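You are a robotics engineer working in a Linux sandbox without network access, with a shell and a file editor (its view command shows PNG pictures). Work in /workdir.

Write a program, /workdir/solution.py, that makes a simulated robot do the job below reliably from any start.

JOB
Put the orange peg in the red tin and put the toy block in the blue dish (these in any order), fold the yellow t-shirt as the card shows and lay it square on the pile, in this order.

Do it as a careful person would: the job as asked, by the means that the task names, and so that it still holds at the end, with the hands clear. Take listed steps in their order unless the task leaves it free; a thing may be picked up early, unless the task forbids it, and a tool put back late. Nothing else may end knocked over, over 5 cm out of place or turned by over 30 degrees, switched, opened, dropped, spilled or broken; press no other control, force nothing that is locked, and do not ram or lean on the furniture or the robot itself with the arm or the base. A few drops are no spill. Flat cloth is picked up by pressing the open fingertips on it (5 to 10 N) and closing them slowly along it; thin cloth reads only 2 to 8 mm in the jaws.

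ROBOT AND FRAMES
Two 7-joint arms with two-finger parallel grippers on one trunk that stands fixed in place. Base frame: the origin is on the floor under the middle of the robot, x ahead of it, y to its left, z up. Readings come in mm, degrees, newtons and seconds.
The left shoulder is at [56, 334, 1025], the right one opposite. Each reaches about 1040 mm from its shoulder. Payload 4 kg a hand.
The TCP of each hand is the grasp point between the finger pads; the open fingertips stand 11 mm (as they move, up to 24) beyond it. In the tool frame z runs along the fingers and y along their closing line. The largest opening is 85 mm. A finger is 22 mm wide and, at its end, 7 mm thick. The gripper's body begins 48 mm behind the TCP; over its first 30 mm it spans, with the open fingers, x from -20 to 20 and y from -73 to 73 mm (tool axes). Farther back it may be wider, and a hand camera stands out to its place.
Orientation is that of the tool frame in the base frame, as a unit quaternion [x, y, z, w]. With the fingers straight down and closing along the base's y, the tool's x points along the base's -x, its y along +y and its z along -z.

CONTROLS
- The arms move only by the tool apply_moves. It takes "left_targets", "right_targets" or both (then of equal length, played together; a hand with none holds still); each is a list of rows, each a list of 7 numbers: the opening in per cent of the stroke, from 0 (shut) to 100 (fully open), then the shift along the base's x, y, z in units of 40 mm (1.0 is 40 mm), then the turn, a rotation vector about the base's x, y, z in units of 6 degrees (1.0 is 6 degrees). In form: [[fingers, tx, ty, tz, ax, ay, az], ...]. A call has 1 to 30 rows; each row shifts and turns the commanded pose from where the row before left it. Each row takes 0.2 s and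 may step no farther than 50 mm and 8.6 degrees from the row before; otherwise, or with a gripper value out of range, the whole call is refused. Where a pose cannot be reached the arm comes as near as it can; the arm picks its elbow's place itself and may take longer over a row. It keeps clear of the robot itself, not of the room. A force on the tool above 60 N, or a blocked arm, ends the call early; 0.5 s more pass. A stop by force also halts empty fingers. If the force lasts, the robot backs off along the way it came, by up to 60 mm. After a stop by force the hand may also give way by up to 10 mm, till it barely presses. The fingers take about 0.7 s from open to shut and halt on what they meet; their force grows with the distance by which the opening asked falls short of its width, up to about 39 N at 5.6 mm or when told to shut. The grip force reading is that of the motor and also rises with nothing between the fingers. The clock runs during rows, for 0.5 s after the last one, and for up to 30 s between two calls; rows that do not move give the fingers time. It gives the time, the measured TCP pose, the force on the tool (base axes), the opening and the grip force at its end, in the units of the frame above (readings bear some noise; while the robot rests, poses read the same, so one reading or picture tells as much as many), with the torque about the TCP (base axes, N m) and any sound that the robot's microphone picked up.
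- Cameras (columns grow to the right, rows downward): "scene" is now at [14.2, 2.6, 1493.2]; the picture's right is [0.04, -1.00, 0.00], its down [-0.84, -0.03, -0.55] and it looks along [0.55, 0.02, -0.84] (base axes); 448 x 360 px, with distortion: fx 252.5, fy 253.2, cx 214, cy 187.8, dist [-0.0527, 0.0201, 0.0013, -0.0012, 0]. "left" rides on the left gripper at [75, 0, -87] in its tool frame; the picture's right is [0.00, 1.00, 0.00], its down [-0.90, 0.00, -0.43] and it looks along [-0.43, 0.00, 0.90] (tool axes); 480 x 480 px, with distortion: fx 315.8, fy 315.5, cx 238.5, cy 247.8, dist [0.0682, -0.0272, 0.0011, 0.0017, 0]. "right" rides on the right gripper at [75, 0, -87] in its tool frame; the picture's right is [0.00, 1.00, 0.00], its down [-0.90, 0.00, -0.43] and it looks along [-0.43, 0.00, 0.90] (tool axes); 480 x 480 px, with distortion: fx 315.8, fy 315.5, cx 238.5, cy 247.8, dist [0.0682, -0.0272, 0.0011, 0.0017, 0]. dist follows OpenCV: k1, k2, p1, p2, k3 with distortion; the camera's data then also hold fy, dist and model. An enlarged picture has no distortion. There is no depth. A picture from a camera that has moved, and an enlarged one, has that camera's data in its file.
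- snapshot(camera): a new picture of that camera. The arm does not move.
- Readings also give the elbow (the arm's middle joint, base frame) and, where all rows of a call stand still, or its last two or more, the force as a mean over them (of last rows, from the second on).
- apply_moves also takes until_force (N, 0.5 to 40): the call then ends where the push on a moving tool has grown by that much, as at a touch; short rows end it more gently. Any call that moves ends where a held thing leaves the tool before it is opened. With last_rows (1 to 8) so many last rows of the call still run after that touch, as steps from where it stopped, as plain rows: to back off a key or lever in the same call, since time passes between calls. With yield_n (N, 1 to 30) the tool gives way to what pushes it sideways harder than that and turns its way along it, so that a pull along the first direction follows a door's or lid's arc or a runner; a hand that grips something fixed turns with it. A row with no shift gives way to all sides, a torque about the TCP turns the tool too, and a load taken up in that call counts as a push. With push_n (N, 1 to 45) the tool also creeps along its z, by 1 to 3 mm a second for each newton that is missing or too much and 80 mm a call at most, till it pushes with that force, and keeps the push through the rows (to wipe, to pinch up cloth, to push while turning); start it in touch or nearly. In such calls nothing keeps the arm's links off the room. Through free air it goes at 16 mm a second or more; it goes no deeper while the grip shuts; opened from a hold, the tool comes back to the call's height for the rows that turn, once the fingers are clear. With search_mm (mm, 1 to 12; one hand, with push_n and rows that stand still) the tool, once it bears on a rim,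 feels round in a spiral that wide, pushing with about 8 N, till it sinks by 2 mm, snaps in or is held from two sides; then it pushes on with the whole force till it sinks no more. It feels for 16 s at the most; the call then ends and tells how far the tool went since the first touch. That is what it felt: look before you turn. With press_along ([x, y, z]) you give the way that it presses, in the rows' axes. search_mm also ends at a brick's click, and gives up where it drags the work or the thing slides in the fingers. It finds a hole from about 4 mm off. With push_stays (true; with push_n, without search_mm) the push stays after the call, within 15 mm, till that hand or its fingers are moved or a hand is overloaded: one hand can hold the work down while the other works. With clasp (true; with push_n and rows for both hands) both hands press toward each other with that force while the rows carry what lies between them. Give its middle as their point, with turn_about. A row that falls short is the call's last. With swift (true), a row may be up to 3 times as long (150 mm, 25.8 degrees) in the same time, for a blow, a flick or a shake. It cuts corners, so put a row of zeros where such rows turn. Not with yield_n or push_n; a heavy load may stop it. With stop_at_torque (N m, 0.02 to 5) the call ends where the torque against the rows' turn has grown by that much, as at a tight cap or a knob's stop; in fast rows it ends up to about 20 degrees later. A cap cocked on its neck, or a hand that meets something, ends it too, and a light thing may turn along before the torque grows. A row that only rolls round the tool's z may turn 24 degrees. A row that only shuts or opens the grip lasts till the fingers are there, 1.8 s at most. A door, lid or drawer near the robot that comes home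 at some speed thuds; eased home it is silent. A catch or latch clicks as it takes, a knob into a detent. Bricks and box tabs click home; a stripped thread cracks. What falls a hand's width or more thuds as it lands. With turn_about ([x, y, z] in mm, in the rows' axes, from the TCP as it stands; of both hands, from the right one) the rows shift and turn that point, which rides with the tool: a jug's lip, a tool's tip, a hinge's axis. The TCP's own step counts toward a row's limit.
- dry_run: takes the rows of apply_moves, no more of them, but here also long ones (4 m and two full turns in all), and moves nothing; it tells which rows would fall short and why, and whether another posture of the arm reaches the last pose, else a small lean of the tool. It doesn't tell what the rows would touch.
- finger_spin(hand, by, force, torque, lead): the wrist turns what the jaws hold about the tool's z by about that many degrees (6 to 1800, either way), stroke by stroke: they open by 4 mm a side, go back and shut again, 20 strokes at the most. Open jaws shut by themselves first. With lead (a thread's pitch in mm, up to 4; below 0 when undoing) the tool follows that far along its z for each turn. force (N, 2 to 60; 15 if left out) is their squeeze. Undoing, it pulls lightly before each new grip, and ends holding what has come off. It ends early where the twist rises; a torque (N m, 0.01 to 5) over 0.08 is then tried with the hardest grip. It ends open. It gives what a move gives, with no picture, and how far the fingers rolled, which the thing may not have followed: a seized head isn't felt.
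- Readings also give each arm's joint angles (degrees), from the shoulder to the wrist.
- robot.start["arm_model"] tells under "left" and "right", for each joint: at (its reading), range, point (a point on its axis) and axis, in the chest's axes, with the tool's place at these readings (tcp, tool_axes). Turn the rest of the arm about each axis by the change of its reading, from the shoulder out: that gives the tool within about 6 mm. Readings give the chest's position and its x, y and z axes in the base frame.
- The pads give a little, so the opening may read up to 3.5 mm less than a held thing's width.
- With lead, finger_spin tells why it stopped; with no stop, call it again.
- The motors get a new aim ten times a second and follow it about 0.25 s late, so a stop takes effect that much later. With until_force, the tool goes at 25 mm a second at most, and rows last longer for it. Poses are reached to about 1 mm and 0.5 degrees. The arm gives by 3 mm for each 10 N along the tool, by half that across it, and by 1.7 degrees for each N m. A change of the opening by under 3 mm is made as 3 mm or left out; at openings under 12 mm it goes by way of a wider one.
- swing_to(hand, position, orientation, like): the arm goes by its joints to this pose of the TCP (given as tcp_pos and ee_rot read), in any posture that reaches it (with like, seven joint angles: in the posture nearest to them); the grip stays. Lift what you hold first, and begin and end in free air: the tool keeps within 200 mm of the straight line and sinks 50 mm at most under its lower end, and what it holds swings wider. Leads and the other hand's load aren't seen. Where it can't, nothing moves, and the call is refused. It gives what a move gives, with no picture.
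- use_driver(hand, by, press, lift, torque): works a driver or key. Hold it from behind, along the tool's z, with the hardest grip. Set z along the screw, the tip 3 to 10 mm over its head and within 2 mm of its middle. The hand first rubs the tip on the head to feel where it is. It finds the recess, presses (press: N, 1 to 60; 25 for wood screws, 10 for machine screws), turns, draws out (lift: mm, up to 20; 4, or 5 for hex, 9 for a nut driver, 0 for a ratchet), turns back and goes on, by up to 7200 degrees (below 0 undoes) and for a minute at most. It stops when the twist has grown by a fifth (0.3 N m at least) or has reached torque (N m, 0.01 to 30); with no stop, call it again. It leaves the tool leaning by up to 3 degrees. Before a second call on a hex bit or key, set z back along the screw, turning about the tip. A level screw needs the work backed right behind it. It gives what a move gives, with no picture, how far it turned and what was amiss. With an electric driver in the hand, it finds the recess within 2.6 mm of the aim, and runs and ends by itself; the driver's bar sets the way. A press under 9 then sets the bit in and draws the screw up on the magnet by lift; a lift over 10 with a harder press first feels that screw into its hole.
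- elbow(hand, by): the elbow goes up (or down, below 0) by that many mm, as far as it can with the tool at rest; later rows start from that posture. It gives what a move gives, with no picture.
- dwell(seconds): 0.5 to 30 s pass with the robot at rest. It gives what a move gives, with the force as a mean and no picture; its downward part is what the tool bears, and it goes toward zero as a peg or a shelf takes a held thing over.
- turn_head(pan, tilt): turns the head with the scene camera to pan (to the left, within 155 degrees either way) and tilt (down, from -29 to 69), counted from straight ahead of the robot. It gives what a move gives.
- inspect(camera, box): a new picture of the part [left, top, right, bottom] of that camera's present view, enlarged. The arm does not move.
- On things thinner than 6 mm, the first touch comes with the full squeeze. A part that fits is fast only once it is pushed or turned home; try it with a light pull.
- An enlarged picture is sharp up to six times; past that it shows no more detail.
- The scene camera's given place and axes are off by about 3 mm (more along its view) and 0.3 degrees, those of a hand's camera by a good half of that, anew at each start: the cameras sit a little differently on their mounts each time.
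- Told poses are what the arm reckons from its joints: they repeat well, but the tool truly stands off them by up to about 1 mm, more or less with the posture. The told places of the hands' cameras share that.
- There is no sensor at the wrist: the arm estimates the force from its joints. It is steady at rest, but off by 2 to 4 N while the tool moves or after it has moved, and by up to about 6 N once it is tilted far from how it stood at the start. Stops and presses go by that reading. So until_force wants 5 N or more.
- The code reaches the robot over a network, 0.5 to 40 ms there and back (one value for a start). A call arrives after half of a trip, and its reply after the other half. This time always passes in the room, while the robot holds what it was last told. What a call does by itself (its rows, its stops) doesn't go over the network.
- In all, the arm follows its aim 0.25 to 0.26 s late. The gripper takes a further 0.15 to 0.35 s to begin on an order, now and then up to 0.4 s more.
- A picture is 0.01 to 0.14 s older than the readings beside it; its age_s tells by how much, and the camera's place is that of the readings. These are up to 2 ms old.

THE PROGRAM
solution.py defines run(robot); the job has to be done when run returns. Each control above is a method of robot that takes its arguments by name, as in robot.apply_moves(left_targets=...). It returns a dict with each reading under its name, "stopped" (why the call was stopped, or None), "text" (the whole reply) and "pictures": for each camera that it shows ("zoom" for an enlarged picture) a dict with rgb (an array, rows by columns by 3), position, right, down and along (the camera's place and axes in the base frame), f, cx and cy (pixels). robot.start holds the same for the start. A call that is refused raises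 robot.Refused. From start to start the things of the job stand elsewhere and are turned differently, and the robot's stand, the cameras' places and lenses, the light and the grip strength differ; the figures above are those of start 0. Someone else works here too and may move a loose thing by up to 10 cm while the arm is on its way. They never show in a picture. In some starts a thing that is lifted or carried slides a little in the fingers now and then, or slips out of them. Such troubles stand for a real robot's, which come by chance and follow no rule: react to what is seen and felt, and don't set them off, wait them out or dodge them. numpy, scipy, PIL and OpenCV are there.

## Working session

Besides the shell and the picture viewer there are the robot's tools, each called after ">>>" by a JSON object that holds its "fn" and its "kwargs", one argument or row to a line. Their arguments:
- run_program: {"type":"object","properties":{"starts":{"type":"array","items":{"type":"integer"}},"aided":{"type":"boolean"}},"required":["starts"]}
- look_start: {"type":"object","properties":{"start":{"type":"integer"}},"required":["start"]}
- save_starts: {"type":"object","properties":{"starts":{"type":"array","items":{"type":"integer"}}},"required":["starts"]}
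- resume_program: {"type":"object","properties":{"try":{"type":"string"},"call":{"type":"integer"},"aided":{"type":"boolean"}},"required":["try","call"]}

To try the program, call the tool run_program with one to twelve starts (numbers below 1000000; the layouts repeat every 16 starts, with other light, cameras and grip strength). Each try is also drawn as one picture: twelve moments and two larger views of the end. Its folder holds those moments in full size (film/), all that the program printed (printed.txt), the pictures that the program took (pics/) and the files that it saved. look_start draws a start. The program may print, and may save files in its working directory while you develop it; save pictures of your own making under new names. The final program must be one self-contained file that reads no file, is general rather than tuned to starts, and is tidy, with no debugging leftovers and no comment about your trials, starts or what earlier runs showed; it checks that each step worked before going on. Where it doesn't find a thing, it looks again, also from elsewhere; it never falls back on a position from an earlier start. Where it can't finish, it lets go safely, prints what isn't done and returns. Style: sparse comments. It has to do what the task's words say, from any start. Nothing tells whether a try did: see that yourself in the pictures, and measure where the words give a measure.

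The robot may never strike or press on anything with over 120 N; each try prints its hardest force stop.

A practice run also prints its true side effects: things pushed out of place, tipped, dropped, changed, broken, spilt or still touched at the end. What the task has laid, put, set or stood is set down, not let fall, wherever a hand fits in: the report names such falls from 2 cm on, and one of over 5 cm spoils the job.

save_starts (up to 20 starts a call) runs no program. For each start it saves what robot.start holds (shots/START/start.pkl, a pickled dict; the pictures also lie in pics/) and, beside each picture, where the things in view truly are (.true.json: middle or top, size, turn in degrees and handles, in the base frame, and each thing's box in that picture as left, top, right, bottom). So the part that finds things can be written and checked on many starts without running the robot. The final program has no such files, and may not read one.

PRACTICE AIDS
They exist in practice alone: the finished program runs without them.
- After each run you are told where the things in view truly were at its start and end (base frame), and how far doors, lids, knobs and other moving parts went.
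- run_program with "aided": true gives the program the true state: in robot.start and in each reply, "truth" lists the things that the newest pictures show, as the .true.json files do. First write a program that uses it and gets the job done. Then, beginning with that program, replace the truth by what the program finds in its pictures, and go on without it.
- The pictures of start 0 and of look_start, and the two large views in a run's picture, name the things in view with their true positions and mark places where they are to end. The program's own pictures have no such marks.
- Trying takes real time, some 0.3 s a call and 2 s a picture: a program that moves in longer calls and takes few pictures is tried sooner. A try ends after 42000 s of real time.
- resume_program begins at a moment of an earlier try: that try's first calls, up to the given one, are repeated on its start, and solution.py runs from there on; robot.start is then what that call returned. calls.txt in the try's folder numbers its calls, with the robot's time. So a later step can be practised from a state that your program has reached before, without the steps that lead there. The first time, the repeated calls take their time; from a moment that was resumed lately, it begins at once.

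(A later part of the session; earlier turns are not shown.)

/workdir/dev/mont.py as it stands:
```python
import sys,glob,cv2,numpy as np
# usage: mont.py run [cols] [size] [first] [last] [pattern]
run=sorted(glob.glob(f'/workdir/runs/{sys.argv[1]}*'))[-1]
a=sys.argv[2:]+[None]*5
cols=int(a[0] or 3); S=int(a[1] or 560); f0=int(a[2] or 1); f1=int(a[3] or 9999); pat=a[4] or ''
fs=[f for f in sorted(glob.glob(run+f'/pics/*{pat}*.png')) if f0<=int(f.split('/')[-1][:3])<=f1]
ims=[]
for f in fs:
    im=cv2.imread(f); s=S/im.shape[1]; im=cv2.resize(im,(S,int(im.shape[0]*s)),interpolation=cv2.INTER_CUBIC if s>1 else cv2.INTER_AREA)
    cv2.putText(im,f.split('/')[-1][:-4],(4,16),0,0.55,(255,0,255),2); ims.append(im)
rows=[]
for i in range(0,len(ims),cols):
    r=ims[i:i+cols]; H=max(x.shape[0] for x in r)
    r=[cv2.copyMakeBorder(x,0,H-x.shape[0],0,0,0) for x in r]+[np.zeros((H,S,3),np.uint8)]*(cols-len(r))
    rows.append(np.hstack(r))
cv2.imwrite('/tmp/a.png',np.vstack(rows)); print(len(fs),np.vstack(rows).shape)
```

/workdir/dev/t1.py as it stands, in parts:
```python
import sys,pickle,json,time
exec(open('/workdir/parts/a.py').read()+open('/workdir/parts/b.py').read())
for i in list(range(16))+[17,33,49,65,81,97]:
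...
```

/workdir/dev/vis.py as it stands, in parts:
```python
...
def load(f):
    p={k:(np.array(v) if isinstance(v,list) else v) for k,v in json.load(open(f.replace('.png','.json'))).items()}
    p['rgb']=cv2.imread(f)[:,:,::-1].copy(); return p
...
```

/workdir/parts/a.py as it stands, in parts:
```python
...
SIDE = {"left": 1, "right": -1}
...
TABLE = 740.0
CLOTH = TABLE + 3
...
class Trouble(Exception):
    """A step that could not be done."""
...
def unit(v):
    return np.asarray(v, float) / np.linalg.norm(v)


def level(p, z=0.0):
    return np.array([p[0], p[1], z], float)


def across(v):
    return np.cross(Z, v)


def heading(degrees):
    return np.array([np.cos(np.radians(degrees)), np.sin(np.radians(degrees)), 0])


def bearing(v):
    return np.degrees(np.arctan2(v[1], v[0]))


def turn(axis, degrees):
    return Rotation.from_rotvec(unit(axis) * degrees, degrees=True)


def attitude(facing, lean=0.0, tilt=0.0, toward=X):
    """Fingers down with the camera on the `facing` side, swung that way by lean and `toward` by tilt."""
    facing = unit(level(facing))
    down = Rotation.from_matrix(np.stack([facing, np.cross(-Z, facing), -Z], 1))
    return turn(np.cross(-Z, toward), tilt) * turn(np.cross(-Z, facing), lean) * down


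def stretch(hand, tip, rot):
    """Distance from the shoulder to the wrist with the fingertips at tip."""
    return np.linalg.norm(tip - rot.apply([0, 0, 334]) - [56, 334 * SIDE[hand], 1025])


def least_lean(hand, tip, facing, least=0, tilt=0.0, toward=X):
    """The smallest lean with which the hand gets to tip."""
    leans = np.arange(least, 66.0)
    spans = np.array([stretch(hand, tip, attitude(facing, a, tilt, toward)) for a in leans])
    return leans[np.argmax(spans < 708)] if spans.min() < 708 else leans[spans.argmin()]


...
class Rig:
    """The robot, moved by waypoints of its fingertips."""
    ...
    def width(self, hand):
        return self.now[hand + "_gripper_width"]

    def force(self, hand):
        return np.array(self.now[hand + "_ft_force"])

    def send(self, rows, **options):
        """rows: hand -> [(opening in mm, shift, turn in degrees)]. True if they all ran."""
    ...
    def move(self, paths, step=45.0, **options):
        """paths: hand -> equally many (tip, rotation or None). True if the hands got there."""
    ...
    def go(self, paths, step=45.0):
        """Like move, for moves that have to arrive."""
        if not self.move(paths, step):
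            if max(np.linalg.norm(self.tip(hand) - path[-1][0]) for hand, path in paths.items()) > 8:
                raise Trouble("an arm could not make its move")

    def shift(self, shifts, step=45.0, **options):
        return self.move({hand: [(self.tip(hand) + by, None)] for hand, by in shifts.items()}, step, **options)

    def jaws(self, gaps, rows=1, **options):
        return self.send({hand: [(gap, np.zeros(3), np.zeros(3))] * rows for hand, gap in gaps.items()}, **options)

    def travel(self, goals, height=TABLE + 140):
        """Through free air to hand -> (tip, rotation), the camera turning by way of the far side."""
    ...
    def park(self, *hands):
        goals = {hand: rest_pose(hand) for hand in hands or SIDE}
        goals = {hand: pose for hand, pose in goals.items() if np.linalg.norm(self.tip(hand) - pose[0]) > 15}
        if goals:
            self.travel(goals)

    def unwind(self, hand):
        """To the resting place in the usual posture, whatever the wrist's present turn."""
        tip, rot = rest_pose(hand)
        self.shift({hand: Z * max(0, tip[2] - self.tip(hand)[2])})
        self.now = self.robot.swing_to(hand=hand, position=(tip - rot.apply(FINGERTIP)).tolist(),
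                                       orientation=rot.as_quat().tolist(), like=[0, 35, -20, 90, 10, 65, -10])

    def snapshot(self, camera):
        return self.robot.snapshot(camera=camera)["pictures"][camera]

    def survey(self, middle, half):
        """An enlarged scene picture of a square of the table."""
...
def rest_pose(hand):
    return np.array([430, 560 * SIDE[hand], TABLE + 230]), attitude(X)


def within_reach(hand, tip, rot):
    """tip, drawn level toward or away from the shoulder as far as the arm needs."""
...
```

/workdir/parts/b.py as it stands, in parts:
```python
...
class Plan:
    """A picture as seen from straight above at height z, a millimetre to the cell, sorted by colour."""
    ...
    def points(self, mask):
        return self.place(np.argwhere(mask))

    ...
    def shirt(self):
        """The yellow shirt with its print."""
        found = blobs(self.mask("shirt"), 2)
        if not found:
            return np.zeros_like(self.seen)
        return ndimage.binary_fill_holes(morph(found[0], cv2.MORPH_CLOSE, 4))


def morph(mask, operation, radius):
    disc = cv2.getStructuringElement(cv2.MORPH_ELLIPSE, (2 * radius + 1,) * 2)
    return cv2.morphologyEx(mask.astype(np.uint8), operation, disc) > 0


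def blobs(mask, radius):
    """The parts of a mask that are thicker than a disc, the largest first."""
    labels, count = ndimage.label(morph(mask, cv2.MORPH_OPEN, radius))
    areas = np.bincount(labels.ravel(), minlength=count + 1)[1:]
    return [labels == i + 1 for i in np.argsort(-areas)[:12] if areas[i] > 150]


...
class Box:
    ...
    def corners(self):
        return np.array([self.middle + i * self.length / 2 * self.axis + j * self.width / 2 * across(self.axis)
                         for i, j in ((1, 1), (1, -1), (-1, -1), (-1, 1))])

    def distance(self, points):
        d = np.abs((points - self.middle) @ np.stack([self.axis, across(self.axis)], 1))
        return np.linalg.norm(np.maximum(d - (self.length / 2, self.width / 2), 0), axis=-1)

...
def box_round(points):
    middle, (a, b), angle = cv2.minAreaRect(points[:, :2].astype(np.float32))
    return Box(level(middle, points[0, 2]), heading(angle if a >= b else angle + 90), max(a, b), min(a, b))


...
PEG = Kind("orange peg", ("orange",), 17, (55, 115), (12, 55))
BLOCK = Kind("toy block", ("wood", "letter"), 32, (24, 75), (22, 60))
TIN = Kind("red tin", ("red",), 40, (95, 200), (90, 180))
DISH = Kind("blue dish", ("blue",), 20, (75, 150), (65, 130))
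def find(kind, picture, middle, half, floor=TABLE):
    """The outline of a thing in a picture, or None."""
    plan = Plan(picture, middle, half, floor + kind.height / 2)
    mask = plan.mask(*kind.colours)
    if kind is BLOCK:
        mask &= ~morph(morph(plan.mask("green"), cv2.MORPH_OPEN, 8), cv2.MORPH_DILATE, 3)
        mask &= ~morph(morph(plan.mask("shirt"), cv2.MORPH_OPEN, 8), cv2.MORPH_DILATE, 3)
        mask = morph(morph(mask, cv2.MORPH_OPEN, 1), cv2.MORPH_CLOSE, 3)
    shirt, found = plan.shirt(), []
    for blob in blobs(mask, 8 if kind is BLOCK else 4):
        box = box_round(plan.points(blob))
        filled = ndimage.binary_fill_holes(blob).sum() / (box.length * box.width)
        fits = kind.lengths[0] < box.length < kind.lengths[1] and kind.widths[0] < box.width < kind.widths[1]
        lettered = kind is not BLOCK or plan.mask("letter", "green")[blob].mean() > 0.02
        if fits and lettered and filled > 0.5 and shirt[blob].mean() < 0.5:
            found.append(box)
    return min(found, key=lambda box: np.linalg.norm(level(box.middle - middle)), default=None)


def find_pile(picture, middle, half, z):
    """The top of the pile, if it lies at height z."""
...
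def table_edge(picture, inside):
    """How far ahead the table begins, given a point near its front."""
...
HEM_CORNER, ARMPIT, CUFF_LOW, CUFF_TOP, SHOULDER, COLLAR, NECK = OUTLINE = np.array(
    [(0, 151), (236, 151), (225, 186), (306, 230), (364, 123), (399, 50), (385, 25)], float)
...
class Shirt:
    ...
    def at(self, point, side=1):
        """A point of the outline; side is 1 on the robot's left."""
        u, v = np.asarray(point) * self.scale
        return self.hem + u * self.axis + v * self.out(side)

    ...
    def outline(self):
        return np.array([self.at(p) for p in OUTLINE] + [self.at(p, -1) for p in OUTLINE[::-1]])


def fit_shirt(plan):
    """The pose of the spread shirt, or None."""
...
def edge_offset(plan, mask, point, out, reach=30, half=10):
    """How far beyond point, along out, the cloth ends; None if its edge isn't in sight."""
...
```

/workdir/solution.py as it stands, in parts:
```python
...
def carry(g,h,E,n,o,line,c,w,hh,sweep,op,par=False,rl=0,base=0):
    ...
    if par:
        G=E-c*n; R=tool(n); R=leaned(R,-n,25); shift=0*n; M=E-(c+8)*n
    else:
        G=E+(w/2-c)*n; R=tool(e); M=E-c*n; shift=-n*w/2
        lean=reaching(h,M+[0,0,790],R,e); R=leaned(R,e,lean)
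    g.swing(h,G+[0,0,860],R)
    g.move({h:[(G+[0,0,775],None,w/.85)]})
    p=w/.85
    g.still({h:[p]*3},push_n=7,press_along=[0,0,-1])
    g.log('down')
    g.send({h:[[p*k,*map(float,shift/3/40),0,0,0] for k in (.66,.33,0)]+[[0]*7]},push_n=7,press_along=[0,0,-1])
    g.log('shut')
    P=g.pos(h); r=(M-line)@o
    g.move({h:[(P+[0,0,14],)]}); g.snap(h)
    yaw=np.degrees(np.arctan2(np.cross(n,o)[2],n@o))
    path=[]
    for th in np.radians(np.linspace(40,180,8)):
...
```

```bash
cd /workdir; python3 - <<'E'
s=open('parts/b.py').read()
s=s.replace('''        return ndimage.binary_fill_holes(morph(found[0], cv2.MORPH_CLOSE, 4))
''','''        rim = morph(found[0], cv2.MORPH_DILATE, 4) & (self.tint[..., 1] > 0.33) & (self.label >= 0)
        return ndimage.binary_fill_holes(morph(found[0] | rim, cv2.MORPH_CLOSE, 4))
''')
open('parts/b.py','w').write(s)
E
cat > parts/c.py <<'E'

# Looking for things

def shoulder_line(hand, point):
    return unit(level(point - [56, 334 * SIDE[hand], 0]))


def look_down(rig, hand, middle, radius, height, facing=None):
    """A picture from the hand's camera, from straight above, with the fingers out of the way."""
    facing = shoulder_line(hand, middle) if facing is None else facing
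    rot = attitude(facing, 25)
    tip = level(middle, TABLE + height - 132) - facing * max(radius - 10, 35)
    rig.travel({hand: (within_reach(hand, tip, rot), rot)}, tip[2])
    return rig.snapshot(hand)


def search(rig, finder, name, sides=(1, -1, 0)):
    """finder(picture, middle, half), tried over the table with the scene camera and then with the hands."""
    rig.park()
    for side in sides:
        middle = np.array([620, 340 * side, TABLE])
        found = finder(rig.survey(middle, 260), middle, 280)
        if found:
            return found
    for side in sides:
        hand = "left" if side >= 0 else "right"
        for x in (520, 690):
            middle = np.array([x, 340 * side, TABLE])
            found = finder(look_down(rig, hand, middle, 70, 360, X), middle, 280)
            if found:
                return found
        rig.park(hand)
    raise Trouble(f"the {name} was not found")


def search_for(rig, kind, side):
    return search(rig, lambda *view: find(kind, *view), kind.name, (side, -side, 0))


def close_look(rig, hand, kind, box):
    """A thing's outline from straight above it, following it if it has been moved."""
    small = kind.height * kind.lengths[1] < 2500
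    height = 230 if small else 270
    for _ in range(5):
        picture = look_down(rig, hand, box.middle, box.length / 2, height)
        found = find(kind, picture, box.middle, 220)
        if found and np.linalg.norm(level(found.middle - box.middle)) < 25:
            return found
        box, height = found or box, height if found else height + 60
    return None


# The peg and the block

def choose_grasp(hand, kind, box, goal, obstacles):
    """The direction and lean of a grasp that has room and reaches both places."""
    options = []
    for quarter in range(0, 360, 90 if kind is BLOCK else 180):
        facing = heading(bearing(box.axis) + quarter)
        if facing @ shoulder_line(hand, box.middle) < -0.3:
            continue
        lean = max(least_lean(hand, level(box.middle, TABLE + 20), facing),
                   least_lean(hand, level(goal, TABLE + 20), shoulder_line(hand, goal)))
        fingers = box.middle + np.outer((-55, -30, 30, 55), across(facing))
        room = min([other.distance(fingers).min() for other in obstacles] + [25])
        options.append((2 * room - lean + facing[0], facing, lean))
    return max(options, key=lambda option: option[0])[1:]


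def pick(rig, hand, kind, box, goal, obstacles):
    """True once the thing is in the fingers and lifted."""
    facing, lean = choose_grasp(hand, kind, box, goal, obstacles)
    rot, low = attitude(facing, lean), TABLE + 0.25 * kind.height + 10 * np.sin(np.radians(lean)) + 1

    def grasp_point(found):
        return level(found.middle, low) + facing * np.tan(np.radians(lean)) * kind.height / 4

    rig.jaws({hand: min(box.width, 36) + 24})
    rig.travel({hand: (grasp_point(box) + Z * 75, rot)}, TABLE + 90)
    again = find(kind, rig.snapshot(hand), box.middle, 150)
    if not again or np.linalg.norm(level(again.middle - box.middle)) > 10:
        return False
    rig.go({hand: [(grasp_point(box) + Z * (kind.height + 2), rot)]})
    if not rig.move({hand: [(grasp_point(box), rot)]}, 5, until_force=8):
        rig.shift({hand: Z * 90})
        return False
    rig.jaws({hand: 0})
    rig.shift({hand: Z * 20}, 10)
    rig.shift({hand: Z * 75}, 25)
    note(rig, "picked")
    return rig.width(hand) > 10


def set_down(rig, hand, kind, vessel, box, lean):
    """Lower the held thing to the floor of the vessel; False if it had to stay in the fingers or is gone."""
    rot = attitude(shoulder_line(hand, box.middle), lean)
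    low = TABLE + 5 + 0.25 * kind.height + 10 * np.sin(np.radians(lean))
    rig.travel({hand: (level(box.middle, low + vessel.height + 20), rot)}, TABLE + 110)
    if rig.width(hand) < 10:
        return False
    if rig.move({hand: [(level(box.middle, low + 12), rot)]}, 5, until_force=8):
        rig.move({hand: [(level(box.middle, low - 6), rot)]}, 1.5, until_force=6)
    landed = rig.tip(hand)[2] < low + 14
    note(rig, "set")
    if landed:
        rig.jaws({hand: rig.width(hand) + 14}, 3)
    rig.shift({hand: Z * 20}, 10)
    rig.shift({hand: Z * 80})
    return landed


def lies_in(rig, hand, kind, vessel, box):
    box = close_look(rig, hand, vessel, box)
    found = box and find(kind, rig.snapshot(hand), box.middle, 120, TABLE + 4)
    return bool(found) and np.linalg.norm(level(found.middle - box.middle)) < (box.width - found.width) / 2


def stow(rig, kind, vessel, side, pile):
    """Put a thing into its vessel; gives the vessel's outline."""
    for _ in range(6):
        target, box = search_for(rig, vessel, side), search_for(rig, kind, side)
        hand = "left" if (target.middle + box.middle)[1] > 0 else "right"
        box = close_look(rig, hand, kind, box)
        if box and pick(rig, hand, kind, box, target.middle, (pile, target)):
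            lean = np.degrees(np.arccos(min(1, -rig.rot(hand).apply(Z)[2])))
            for _ in range(3):
                target = close_look(rig, hand, vessel, target) or target
                if rig.width(hand) < 10 or set_down(rig, hand, kind, vessel, target, lean):
                    break
            else:
                raise Trouble(f"the {kind.name} did not reach the floor of the {vessel.name}")
            if lies_in(rig, hand, kind, vessel, target):
                return target
    raise Trouble(f"the {kind.name} is not in the {vessel.name}")

E
cat > parts/d.py <<'E'

# Handling cloth

@dataclass
class Pinch:
    """A hold on the cloth's edge: the jaws close along `out`, which points off the cloth."""
    edge: np.ndarray
    out: np.ndarray
    facing: np.ndarray
    lean: float
    depth: float = 18.0
    tilt: float = 0.0
    thickness: float = 3.0

    def rot(self):
        return attitude(self.facing, self.lean, self.tilt, -self.out)

    def nib(self):
        """From the middle of the fingertips to their lowest part."""
        return self.rot().apply([-11 * min(1, self.lean / 20), 0, 0])

    def held(self):
        """Where the fingertips are once they have shut."""
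        return level(self.edge - self.depth * self.out, TABLE + 1) - self.nib()


def sideways(out, toward):
    return across(out) * np.sign(across(out) @ toward)


def press(rig, hands, newtons):
    """The push to ask for, allowing for what the force reads in free air."""
    return {"push_n": newtons + float(np.clip(np.mean([rig.force(hand)[2] for hand in hands]), -1, 3)),
            "press_along": [0, 0, -1]}


def take(rig, pinches, refine=True):
    """Pinch the cloth's edge with each hand; True if all of them have it."""
    gaps = {hand: p.depth + 8 for hand, p in pinches.items()}

    def above(hand, height):
        p = pinches[hand]
        return p.held() + p.out * gaps[hand] / 2 + Z * (p.thickness + height), p.rot()

    rig.jaws(gaps)
    rig.travel({hand: above(hand, 40) for hand in pinches}, TABLE + 100)
    for hand, p in pinches.items() if refine else ():
        plan = Plan(rig.snapshot(hand), p.edge, 90, TABLE + p.thickness)
        offset = edge_offset(plan, plan.shirt(), p.edge + 8 * p.facing, p.out)
        note(rig, f"offset {offset}")
        p.edge = p.edge + (offset or 0) * p.out
    rig.go({hand: [above(hand, 18), above(hand, 2)] for hand in pinches}, 16)
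    push = press(rig, pinches, 7)
    rig.jaws(gaps, 4, **push)
    note(rig, "down")
    # The inner finger stays where it is, so that the shirt isn't dragged.
    rig.send({hand: [(gaps[hand] * k, -p.out * gaps[hand] / 6, np.zeros(3)) for k in (0.66, 0.33, 0)]
              + [(0, np.zeros(3), np.zeros(3))] for hand, p in pinches.items()}, **push)
    note(rig, "shut")
    rig.shift({hand: Z * 10 for hand in pinches})
    return holding(rig, pinches)


def holding(rig, hands):
    return all(rig.width(hand) > 0.8 for hand in hands)


def let_go(rig, ways, sweep):
    """Open a little and slide off the cloth's edge, each hand along its way."""
    rig.jaws({hand: rig.width(hand) + 11 for hand in ways})
    rig.move({hand: [(rig.tip(hand) + way * sweep, None), (rig.tip(hand) + way * (sweep + 8) + Z * 50, None)]
              for hand, way in ways.items()}, 18)


def mirror(v, normal):
    return v - 2 * (v @ normal) * normal


def swung(start, end, k):
    return heading(bearing(start) + k * ((bearing(end) - bearing(start) + 180) % 360 - 180))


def fold_over(rig, pinches, line, out, ends, height, sweep):
    """Carry the pinched edge in an arch over the fold; ends: hand -> (facing, lean, tilt) on arrival."""
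    paths = {}
    for hand, p in pinches.items():
        facing, lean, tilt = ends[hand]
        start = level(rig.tip(hand) + p.nib())
        radius = (start - line) @ out
        paths[hand] = []
        for k in np.linspace(0.2, 1, 9):
            now = swung(p.facing, facing, k)
            q = replace(p, facing=now, out=swung(p.out, sideways(facing, out), k), lean=p.lean + k * (lean - p.lean),
                        tilt=p.tilt - k * (tilt + p.tilt))
            arch = -out * radius * (1 - np.cos(np.pi * k)) + Z * (0.85 * radius * np.sin(np.pi * k) + k * height)
            paths[hand].append((within_reach(hand, start + Z * TABLE + arch - q.nib(), q.rot()), q.rot()))
    rig.go(paths, 25)
    note(rig, "over")
    kept = holding(rig, pinches)
    peek(rig, *pinches)
    let_go(rig, {hand: sideways(ends[hand][0], -out) for hand in pinches}, sweep)
    return kept


# The t-shirt

def spread_shirt(rig, middle):
    rig.park()
    return fit_shirt(Plan(rig.survey(middle, 270), middle, 330))


def turn_face_down(rig, shirt, lane, edge):
    """Hang the shirt by its sleeves and lay it back toward the robot, the collar over the table's edge."""
    along = unit(level(CUFF_TOP - SHOULDER))
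    grip = SHOULDER + 30 * along[:2]
    pinches = {}
    for hand, side in SIDE.items():
        inward = unit(shirt.at(SHOULDER, side) - shirt.at(CUFF_TOP, side))
        p = Pinch(shirt.at(grip, side), sideways(inward, shirt.axis), inward, 20, depth=K["flip_c"])
        pinches[hand] = replace(p, lean=least_lean(hand, p.held() + Z * 40, inward, 20))
    if not take(rig, pinches):
        return False
    half = np.linalg.norm(rig.tip("left") - rig.tip("right")) / 2 + K["flip_w"]
    drop = np.mean([(rig.tip(hand) - shirt.hem) @ shirt.axis for hand in SIDE])
    near = edge + K["flip_end"]
    far = near + drop + K["flip_far"]

    def both(x, z, roll=20, pitch=0):
        tips = {hand: np.array([x, lane + side * half, z]) for hand, side in SIDE.items()}
        while max(stretch(hand, tips[hand], attitude(-side * Y, roll, pitch)) for hand, side in SIDE.items()) > 708:
            pitch += 1
        return {hand: (tips[hand], attitude(-side * Y, roll, pitch)) for hand, side in SIDE.items()}

    top = TABLE + drop + 5
    poses = [{hand: (rig.tip(hand) - 15 * X + 55 * Z, None) for hand in SIDE},
             both(far - 70, TABLE + 235), both(far - 40, top), both(far, top)]
    rig.go({hand: [pose[hand] for pose in poses] for hand in SIDE}, 35)
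    note(rig, "hang")
    kept = holding(rig, SIDE)
    poses = [both(far - 15, top - 18), both(far - 70, top - 60), both(far - 140, top - 130),
             both(near + 65, TABLE + 66), both(near + 15, TABLE + 18, 10, 5), both(near, TABLE + 10, 5, 8)]
    rig.go({hand: [pose[hand] for pose in poses] for hand in SIDE}, 30)
    note(rig, "low")
    let_go(rig, {hand: -X for hand in SIDE}, K["flip_sweep"])
    rig.shift({hand: 60 * X + 60 * Z for hand in SIDE})
    return kept


def draw_out(rig, middle, hem_goal):
    """Draw the shirt away from the robot by its hem, which takes out the rucks."""
    rig.park()
    plan = Plan(rig.survey(middle, 270), middle, 330)
    cloth = plan.points(plan.shirt())
    body = cloth[cloth[:, 0] > cloth[:, 0].max() - 90]
    lane = body[:, 1].mean()
    spots = {}
    for hand, side in SIDE.items():
        y = lane + 115 * side
        spots[hand] = np.array([body[np.abs(body[:, 1] - y) < 12, 0].max() - 25, y, TABLE + 12])
    ends = {hand: np.array([hem_goal - 25, spots[hand][1] + 2 * SIDE[hand], spots[hand][2]]) for hand in SIDE}
    facings = {hand: heading(-35 * side) for hand, side in SIDE.items()}
    rots = {hand: attitude(facings[hand], least_lean(hand, ends[hand], facings[hand], 20)) for hand in SIDE}
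    gaps = {hand: 20 for hand in SIDE}
    rig.jaws(gaps)
    rig.travel({hand: (spots[hand], rots[hand]) for hand in SIDE}, TABLE + 100)
    push = press(rig, SIDE, 5)
    rig.jaws(gaps, 4, **push)
    note(rig, "press")
    rig.shift({hand: ends[hand] - spots[hand] for hand in SIDE}, 12, **push)
    note(rig, "drawn")
    rig.shift({hand: Z * 60 - X * 0 for hand in SIDE})


def cuff_of(plan, shirt, side):
    """The two ends of a cuff that still lies beside the shirt."""
    cloth = plan.points(plan.shirt())
    own = (cloth - shirt.hem) @ np.stack([shirt.axis, shirt.out(side)], 1)
    keep = own[:, 1] > 150
    if keep.sum() < 500:
        return None
    return [cloth[keep][np.argmax(own[keep] @ way)] for way in ((0.28, 0.96), (-0.8, 0.6))]


def fold_side(rig, shirt, side, half, under):
    """Fold one side in, first near the hem and then by the cuff."""
    hand, out = "left" if side > 0 else "right", shirt.out(side)
    line = shirt.hem + half * out

    def arrival(p, tilt):
        end, facing = p.held() - 2 * ((p.held() - line) @ out) * out + Z * 20, mirror(p.facing, out)
        while tilt > 0 and stretch(hand, end, attitude(facing, p.lean, tilt, sideways(facing, out))) > 708:
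            tilt -= 2
        return {hand: (facing, p.lean, tilt)}

    p = Pinch(shirt.at((K["seam_u"], HEM_CORNER[1]), side), out, sideways(out, X), 0, depth=K["seam_c"])
    end = p.held() - 2 * ((p.held() - line) @ out) * out
    p.lean = max(least_lean(hand, p.held() + Z * 40, p.facing),
                 min(30, least_lean(hand, end + Z * 20, p.facing, 0, K["seam_t"], out)),
                 least_lean(hand, end + Z * 20, p.facing))
    if not take(rig, {hand: p}):
        return False
    fold_over(rig, {hand: p}, p.edge - (HEM_CORNER[1] - half) * out, out, arrival(p, K["seam_t"]), K["seam_h"], K["seam_s"])
    rig.park(hand)
    middle = shirt.at((200, 0))
    ends = cuff_of(Plan(rig.survey(middle, 270), middle, 330), shirt, side)
    if ends is None:
        return False
    way = unit(ends[1] - ends[0])
    p = Pinch((ends[0] + ends[1]) / 2, sideways(way, out), way * np.sign(way[0]), 0, depth=K["cuff_c"])
    flat = shirt.at((CUFF_LOW + CUFF_TOP) / 2, side)
    line = line + out * ((p.edge - flat) @ out) / 2
    seen = p.edge
    if not take(rig, {hand: p}):
        return False
    fold_over(rig, {hand: p}, line + p.edge - seen, out, arrival(p, K["cuff_t"]), K["cuff_h"] + under, K["cuff_s"])
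    rig.park(hand)
    return True


def outline_from_above(rig, hand, middle, z):
    """The box round the shirt, and its points."""
    plan = Plan(look_down(rig, hand, middle, 100, 310, -SIDE[hand] * Y), middle, 280, z)
    cloth = plan.points(plan.shirt())
    if len(cloth) < 10000:
        raise Trouble("the t-shirt was lost from sight")
    return box_round(cloth).along(X), cloth


def corner_pinches(box, cloth, end, slant, inset, **style):
    """Pinches at both corners of one end (1 far, -1 near) of the folded shirt."""
    pinches = {}
    for hand, side in SIDE.items():
        way, aside = box.axis * end, across(box.axis) * side
        own = (cloth - box.middle) @ np.stack([way, aside], 1)
        v = np.percentile(own[own[:, 0] > box.length / 2 - 50, 1], 99) - inset
        u = own[np.abs(own[:, 1] - v) < 4, 0].max()
        out = way * np.cos(np.radians(slant)) + aside * np.sin(np.radians(slant))
        pinches[hand] = Pinch(box.middle + u * way + v * aside, out, sideways(out, -aside), **style)
    return pinches


def fold_hem(rig, middle):
    """Bring the hem up to the collar."""
    box, cloth = outline_from_above(rig, "right", middle, TABLE + 6)
    note(rig, f"strip {box}")
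    pinches = corner_pinches(box, cloth, 1, K["hem_slant"], K["hem_in"], lean=25, depth=K["hem_c"], tilt=K["hem_tilt"], thickness=6)
    for hand, p in pinches.items():
        p.lean = least_lean(hand, p.held() + Z * 45, p.facing, 25, p.tilt, -p.out)
    rig.travel({hand: (pinches[hand].held() + Z * 110 + Y * side * 60 - X * 50, pinches[hand].rot())
                for hand, side in SIDE.items()})
    if not take(rig, pinches, False):
        return False
    ends = {hand: (swung(-side * across(box.axis), mirror(pinches[hand].facing, box.axis), K["hem_yaw"]), 22, K["hem_t"])
            for hand, side in SIDE.items()}
    return fold_over(rig, pinches, box.middle + K["hem_line"] * box.axis, box.axis, ends, K["hem_h"], K["hem_s"])


def turn_on_to_pile(rig, middle, pile):
    """Hang the folded shirt by its shoulders and lay it on the pile, away from the robot."""
    rig.park("left")
    box, cloth = outline_from_above(rig, "right", middle, TABLE + 10)
    note(rig, f"bundle {box}")
    pinches = corner_pinches(box, cloth, -1, K["top_slant"], K["top_in"], lean=K["top_lean"], depth=K["top_c"], tilt=K["top_tilt"], thickness=K["top_th"])
    rig.travel({hand: (pinches[hand].held() + Z * 110 + Y * side * 60 + X * 40, pinches[hand].rot())
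                for hand, side in SIDE.items()})
    if not take(rig, pinches, False):
        return False
    peek(rig, *SIDE)
    grips = {hand: rig.tip(hand) + p.nib() - box.middle for hand, p in pinches.items()}
    aside = {hand: grip @ across(box.axis) for hand, grip in grips.items()}
    drop = box.length / 2 - np.mean([grip @ box.axis for grip in grips.values()])
    top = pile.middle[2]

    def both(base, axis, forward, z, k, tilt):
        """The hands `forward` of the fold's place `base`, k of the way through their turn."""
        poses = {}
        for hand, p in pinches.items():
            slant = K["top_slant"] * (2 * k - 1)
            facing = heading(bearing(axis) - SIDE[hand] * (90 - slant))
            q = replace(p, facing=facing, out=sideways(facing, -axis), tilt=tilt)
            point = level(base + forward * axis + aside[hand] * across(axis), z)
            q.lean = least_lean(hand, point + Z * 8, facing, p.lean, tilt, -q.out)
            poses[hand] = point - q.nib(), q.rot()
        return poses

    def follow(poses):
        rig.go({hand: [pose[hand] for pose in poses] for hand in SIDE}, 25)

    fold = box.middle + box.axis * box.length / 2
    goal = pile.middle + pile.axis * (K["lay_end"] - box.length / 2)
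    tilt = K["top_tilt"]
    follow([both(fold, box.axis, -drop * np.cos(a), TABLE + 5 + 0.95 * drop * np.sin(a), a / np.pi, tilt * (1 - a / 2))
            for a in np.radians([20, 40, 60, 80])]
           + [both(fold, box.axis, -30, top + drop + 25, 0.7, 0),
              both(goal, pile.axis, K["lay_touch"], top + drop + 25, 0.8, 0)])
    note(rig, "hang")
    kept = holding(rig, SIDE)
    peek(rig, "scene")
    follow([both(goal, pile.axis, K["lay_touch"] + k * (drop - K["lay_touch"]),
                 top + K["lay_h"] * k + (drop - 3) * (1 - k ** K["lay_p"]), 0.8 + 0.2 * k, 0) for k in np.linspace(0, 1, 9)])
    note(rig, "laid")
    peek(rig, *SIDE)
    let_go(rig, {hand: sideways(rig.rot(hand).apply(Z), pile.axis) for hand in SIDE}, K["lay_s"])
    return kept


def measure_pile(rig, pile):
    """The top of the pile, its height from two views."""
    views = [look_down(rig, "right", pile.middle + Y * y, 100, 330, X) for y in (70, -70)]
    z = TABLE + 60
    for _ in range(2):
        boxes = [find_pile(view, pile.middle, 200, z) for view in views]
        if None in boxes:
            raise Trouble("the pile was not found")
        base = views[0]["position"][1] - views[1]["position"][1]
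        gap = (boxes[0].middle - boxes[1].middle)[1]
        z = views[0]["position"][2] - (views[0]["position"][2] - z) * base / (base - gap)
    return Box(level((boxes[0].middle + boxes[1].middle) / 2, z), unit(boxes[0].axis + boxes[1].axis),
               boxes[0].length, boxes[0].width)

E
cat > parts/e.py <<'E'

def run(robot):
    rig = Rig(robot)
    setup(robot)
    rig.now = robot.turn_head(pan=0, tilt=50)
    rig.scene = rig.snapshot("scene")
    for hand in SIDE:
        rig.unwind(hand)
    pile = search(rig, lambda *view: find_pile(*view, TABLE + 60), "pile", (-1, 1, 0))
    if K["small"]:
        tin = stow(rig, PEG, TIN, 1, pile)
        stow(rig, BLOCK, DISH, -1, pile)
    else:
        tin = search_for(rig, TIN, 1)
    pile = measure_pile(rig, pile)
    note(rig, f"pile {pile}")
    if K["upto"] < 1: return
    middle = np.array([630, 40, TABLE])
    shirt = spread_shirt(rig, middle)
    edge = table_edge(rig.survey(shirt.hem, 250), shirt.hem)
    lane = max(pile.corners()[:, 1].max() + 262, min(0, tin.corners()[:, 1].min() - 245))
    note(rig, f"shirt {shirt} edge {edge} lane {lane}")
    note(rig, f"flip {turn_face_down(rig, shirt, lane, edge)}")
    middle = np.array([edge + 200, lane, TABLE])
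    draw_out(rig, middle, edge + K["hem_goal"])
    shirt = spread_shirt(rig, middle)
    note(rig, f"shirt {shirt}")
    if K["upto"] < 2: return
    for side, under in ((1, 0), (-1, 5)):
        note(rig, f"side {fold_side(rig, shirt, side, K['half'], under)}")
        rig.survey(middle, 270)
    if K["upto"] < 3: return
    note(rig, f"hem {fold_hem(rig, middle)}")
    rig.park()
    rig.survey(middle, 270)
    if K["upto"] < 4: return
    note(rig, f"top {turn_on_to_pile(rig, middle - 90 * X, pile)}")
    rig.park()
    rig.survey(pile.middle, 140)
    note(rig, f"end {outline_from_above(rig, 'right', pile.middle, pile.middle[2] + 10)[0]}")
    rig.park()
E
cat > parts/dev.py <<'E'

import time
np.set_printoptions(precision=2, suppress=True)
T0 = time.time()
K = dict(small=1, upto=4, flip_c=22, flip_w=0, flip_end=-5, flip_far=8, flip_sweep=20, hem_goal=400, half=90,
         seam_u=45, seam_c=17, seam_t=20, seam_h=11, seam_s=12, cuff_c=16, cuff_t=20, cuff_h=12, cuff_s=12,
         hem_slant=30, hem_in=22, hem_c=20, hem_tilt=5, hem_yaw=0.6, hem_t=10, hem_line=5, hem_h=22, hem_s=15,
         top_slant=30, top_in=22, top_lean=25, top_c=24, top_tilt=15, top_th=6, lay_end=0, lay_touch=5, lay_h=14, lay_p=1.4, lay_s=20)
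VARIANTS = {}
def setup(robot):
    f = robot.start["pictures"]["scene"]["f"]
    k = {254.5: 0, 184.4: 1, 209.9: 2, 191.6: 3, 248.3: 4, 191.2: 5, 211.7: 6, 250.2: 7, 199.8: 8, 190.3: 9, 238.3: 10, 217.7: 11}.get(f)
    K.update(VARIANTS.get("all", {})); K.update(VARIANTS.get(k, {}))
def note(rig, tag):
    n = rig.now; i = lambda v: [int(round(x)) for x in v]
    open("log.txt", "a").write(" ".join([f"{tag} t={n['t']} rt={time.time()-T0:.0f}", "STOP " + str(n["stopped"])[:100] if n["stopped"] else ""]
        + [f"| {h[0]} {i(rig.tip(h))} F{i(rig.force(h))} w{rig.width(h)}" for h in SIDE if np.linalg.norm(rig.tip(h)-rest_pose(h)[0])>15]) + "\n")
def peek(rig, *cams):
    for c in cams: rig.snapshot(c)
_send = Rig.send
def _logged(self, rows, **o):
    ok = _send(self, rows, **o)
    if not ok or "heard" in self.now["text"] or "sound" in self.now["text"]:
        note(self, "!! " + " / ".join(l[:160] for l in self.now["text"].splitlines() if any(w in l for w in ("short", "sound", "heard", "slid", "reach"))) + " q" + str([[int(a) for a in self.now[h+"_joint angles"]] for h in rows]))
    return ok
Rig.send = _logged
E
cat > dev/mk.sh <<'E'
#!/bin/bash
# usage: mk.sh 'python dict of variants'
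cd /workdir; cat parts/a.py parts/b.py parts/c.py parts/d.py parts/e.py parts/dev.py > solution.py; echo "VARIANTS = ${1:-{\}}" >> solution.py; python3 -c "import ast;ast.parse(open('solution.py').read())" && tail -1 solution.py
E
chmod +x dev/mk.sh; dev/mk.sh '{"all":dict(upto=0)}'
```

```text
VARIANTS = {"all":dict(upto=0)}
```

>>> {"fn": "run_program", "kwargs": {
  "starts": [3]
}}

```text
start 3: the program crashed; ended at 89 s after 84 calls; force stops 0; side effects: none; picture: runs/012_start3/film.png
truly, at the start (base frame, mm): orange peg middle [500.0, 358.0, 748.0], turned 108.0 degrees; red tin top [705.0, 385.0, 744.0], turned -90.0 degrees; toy block middle [663.0, -162.0, 756.0], turned 6.0 degrees; blue dish top [745.0, -370.0, 744.0], turned -90.0 degrees; yellow t-shirt middle [688.0, 54.0, 742.0], its own corners (two of the hem, then the upper outer ends) [[482.0, 203.0, 742.0], [484.0, -98.0, 743.0], [790.0, -176.0, 743.0], [787.0, 285.0, 743.0]], the middle of its top edge [868.0, 55.0, 742.0], 100% lying open; red tin middle [705.0, 385.0, 760.0], turned -90.0 degrees; folded green t-shirt middle [580.0, -330.0, 791.0], turned -90.0 degrees; folded cream t-shirt middle [582.0, -325.0, 770.0], turned -89.0 degrees; folded blue t-shirt middle [577.0, -331.0, 750.0], turned -91.0 degrees; blue dish middle [745.0, -370.0, 750.0], turned -90.0 degrees
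truly, at the end (base frame, mm): orange peg middle [500.0, 358.0, 748.0], turned 108.0 degrees; red tin top [705.0, 385.0, 744.0], turned -90.0 degrees; toy block middle [663.0, -162.0, 756.0], turned 6.0 degrees; blue dish top [745.0, -370.0, 744.0], turned -90.0 degrees; yellow t-shirt middle [688.0, 54.0, 742.0], its own corners (two of the hem, then the upper outer ends) [[482.0, 203.0, 742.0], [484.0, -98.0, 743.0], [790.0, -176.0, 743.0], [787.0, 285.0, 743.0]], the middle of its top edge [868.0, 55.0, 742.0], 100% lying open; folded green t-shirt middle [580.0, -330.0, 791.0], turned -90.0 degrees; folded cream t-shirt middle [582.0, -325.0, 770.0], turned -89.0 degrees; folded blue t-shirt middle [577.0, -331.0, 750.0], turned -91.0 degrees; red tin middle [705.0, 385.0, 760.0], turned -90.0 degrees; blue dish middle [745.0, -370.0, 750.0], turned -90.0 degrees
Traceback (most recent call last):
  File "solution.py", line 874, in run
    tin = stow(rig, PEG, TIN, 1, pile)
  File "solution.py", line 542, in stow
    raise Trouble(f"the {kind.name} is not in the {vessel.name}")
<run_path>.Trouble: the orange peg is not in the red tin
```

```bash
cd /workdir; cat runs/012_start3/log.txt | head; head -c 2500 runs/012_start3/calls.txt | cut -c1-110; python3 dev/mont.py 012 4 400 1 22
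```

```text
1 1.1 s turn_head
2 1.1 s snapshot
3 1.8 s apply_moves
4 8.6 s swing_to
5 9.3 s apply_moves
6 15.8 s swing_to
7 15.8 s inspect
8 16.0 s inspect
9 16.2 s inspect
10 18.6 s apply_moves
11 18.7 s snapshot
12 20.3 s apply_moves
13 20.3 s snapshot
14 22.0 s apply_moves
15 22.0 s snapshot
16 23.6 s apply_moves
17 23.7 s snapshot
18 25.3 s apply_moves
19 25.3 s snapshot
20 27.6 s apply_moves
21 27.6 s inspect
22 27.8 s inspect
23 30.1 s apply_moves
24 30.2 s snapshot
25 31.8 s apply_moves
26 31.8 s snapshot
27 33.5 s apply_moves
28 33.5 s snapshot
29 35.1 s apply_moves
30 35.1 s snapshot
31 36.8 s apply_moves
32 36.8 s snapshot
33 39.0 s apply_moves
34 39.0 s inspect
35 39.2 s inspect
36 41.7 s apply_moves
37 41.8 s snapshot
38 43.6 s apply_moves
39 43.6 s snapshot
40 45.2 s apply_moves
41 45.2 s snapshot
42 46.9 s apply_moves
43 46.9 s snapshot
44 48.5 s apply_moves
45 48.6 s snapshot
46 50.8 s apply_moves
47 50.9 s inspect
48 51.1 s inspect
49 54.0 s apply_moves
50 54.0 s snapshot
51 56.0 s apply_moves
52 56.0 s snapshot
53 57.8 s apply_moves
54 57.8 s snapshot
55 59.5 s apply_moves
56 59.5 s snapshot
57 61.1 s apply_moves
58 61.1 s snapshot
59 63.8 s apply_moves
60 63.8 s inspect
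61 64.0 s inspect
62 67.4 s apply_moves
63 67.4 s snapshot
64 70.0 s apply_moves
65 70.0 s snapshot
66 72.0 s apply_moves
67 72.1 s snapshot
68 73.8 s apply_moves
69 73.9 s snapshot
70 75.5 s apply_moves
71 75.5 s snapshot
72 78.3 s apply_moves
73 78.3 s inspect
74 78.5 s inspect
75 81.6 s apply_moves
76 81.7 s snapshot
77 83.8 s apply_moves
78 83.8 s snapshot
79 85.8 s apply_moves
80 85.8 s snapshot
81 87.6 s apply_moves
82 87.7 s snapshot
83 89.3 s apply_moves
84 89.3 s snapshot
9 (1121, 1600, 3)cat: runs/012_start3/log.txt: No such file or directory
```

View /tmp/a.png

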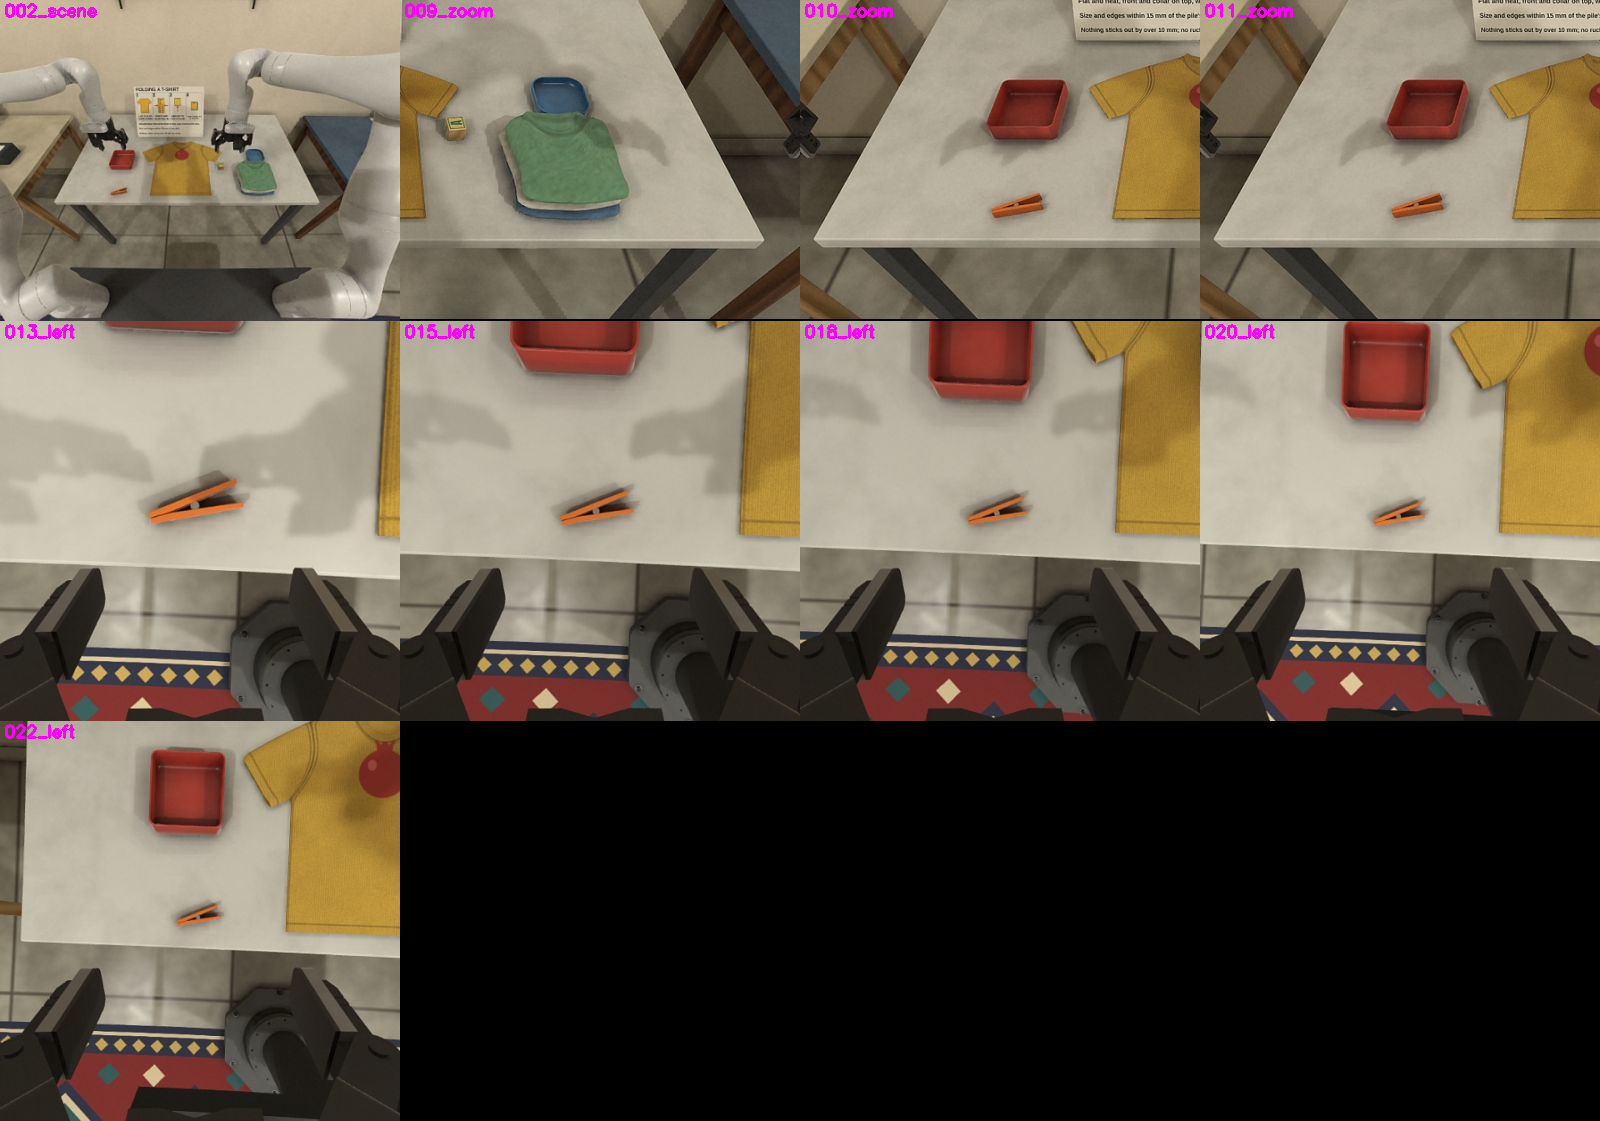

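```bash
cd /workdir; python3 - <<'E'
s=open('parts/b.py').read()
old=s[s.index("    if kind is BLOCK:\n        mask &="):s.index("        box = box_round(plan.points(blob))\n        filled")]
new='''    for other in {"green", "shirt", "red"} - set(kind.colours):
        mask &= ~morph(morph(plan.mask(other), cv2.MORPH_OPEN, 10), cv2.MORPH_DILATE, 3)
    mask = morph(morph(mask, cv2.MORPH_OPEN, 1), cv2.MORPH_CLOSE, 8 if kind is PEG else 3)
    shirt, found = plan.shirt(), []
    for blob in blobs(mask, 8 if kind is BLOCK else 2):
'''
s=s.replace(old,new)
open('parts/b.py','w').write(s)
E
cat > dev/lab.py <<'E'
import sys,json,glob
exec(open('/workdir/parts/a.py').read()+open('/workdir/parts/b.py').read())
sys.path.insert(0,'/workdir/dev'); from vis import load
PAL=np.array([(255,255,255),(0,220,255),(0,0,220),(0,130,255),(80,180,80),(220,100,0),(140,170,200),(0,255,0),(0,0,0)],np.uint8)
def show(f,x,y,half,kind=None,z=CLOTH):
    p=load(f); m=np.array([x,y,TABLE])
    pl=Plan(p,m,half,TABLE+kind.height/2 if kind else z)
    a=pl.rgb[:,:,::-1].copy(); b=PAL[pl.label]
    if kind:
        bx=find(kind,p,m,max(half,200)); print(f[-22:],kind.name,bx and (bx.middle.round(1),round(bearing(bx.axis)),round(bx.length),round(bx.width)))
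        if bx: cv2.polylines(a,[np.int32((bx.corners()[:,:2]-pl.corner)[:,::-1])],True,(255,0,255))
    return cv2.resize(np.vstack([a[::-1,::-1],b[::-1,::-1]]),(260,520),interpolation=cv2.INTER_NEAREST)
def out(ims,cols=7):
    while len(ims)%cols and len(ims)>cols: ims.append(ims[0]*0)
    cv2.imwrite('/tmp/a.png',np.vstack([np.hstack(ims[i:i+cols]) for i in range(0,len(ims),cols)]))
E
python3 - <<'E'
exec(open('/workdir/dev/lab.py').read())
d='/workdir/runs/012_start3/pics/'
out([show(d+'010_zoom.png',500,358,80,PEG),show(d+'013_left.png',500,358,80,PEG),show(d+'022_left.png',500,358,80,PEG),show(d+'020_left.png',705,385,110,TIN),show(d+'009_zoom.png',663,-162,80,BLOCK),show(d+'009_zoom.png',745,-370,90,DISH)])
E
```

```text
art3/pics/010_zoom.png orange peg (array([498.5, 355.6, 748.5]), 108, 77, 32)
art3/pics/013_left.png orange peg (array([500.8, 359. , 748.5]), 108, 76, 24)
art3/pics/022_left.png orange peg (array([500.9, 356.9, 748.5]), 106, 72, 22)
art3/pics/020_left.png red tin (array([709., 384., 760.]), 180, 136, 124)
art3/pics/009_zoom.png toy block (array([ 658.8, -162.7,  756. ]), 3, 56, 39)
art3/pics/009_zoom.png blue dish (array([ 749. , -370.4,  750. ]), 89, 102, 93)
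```

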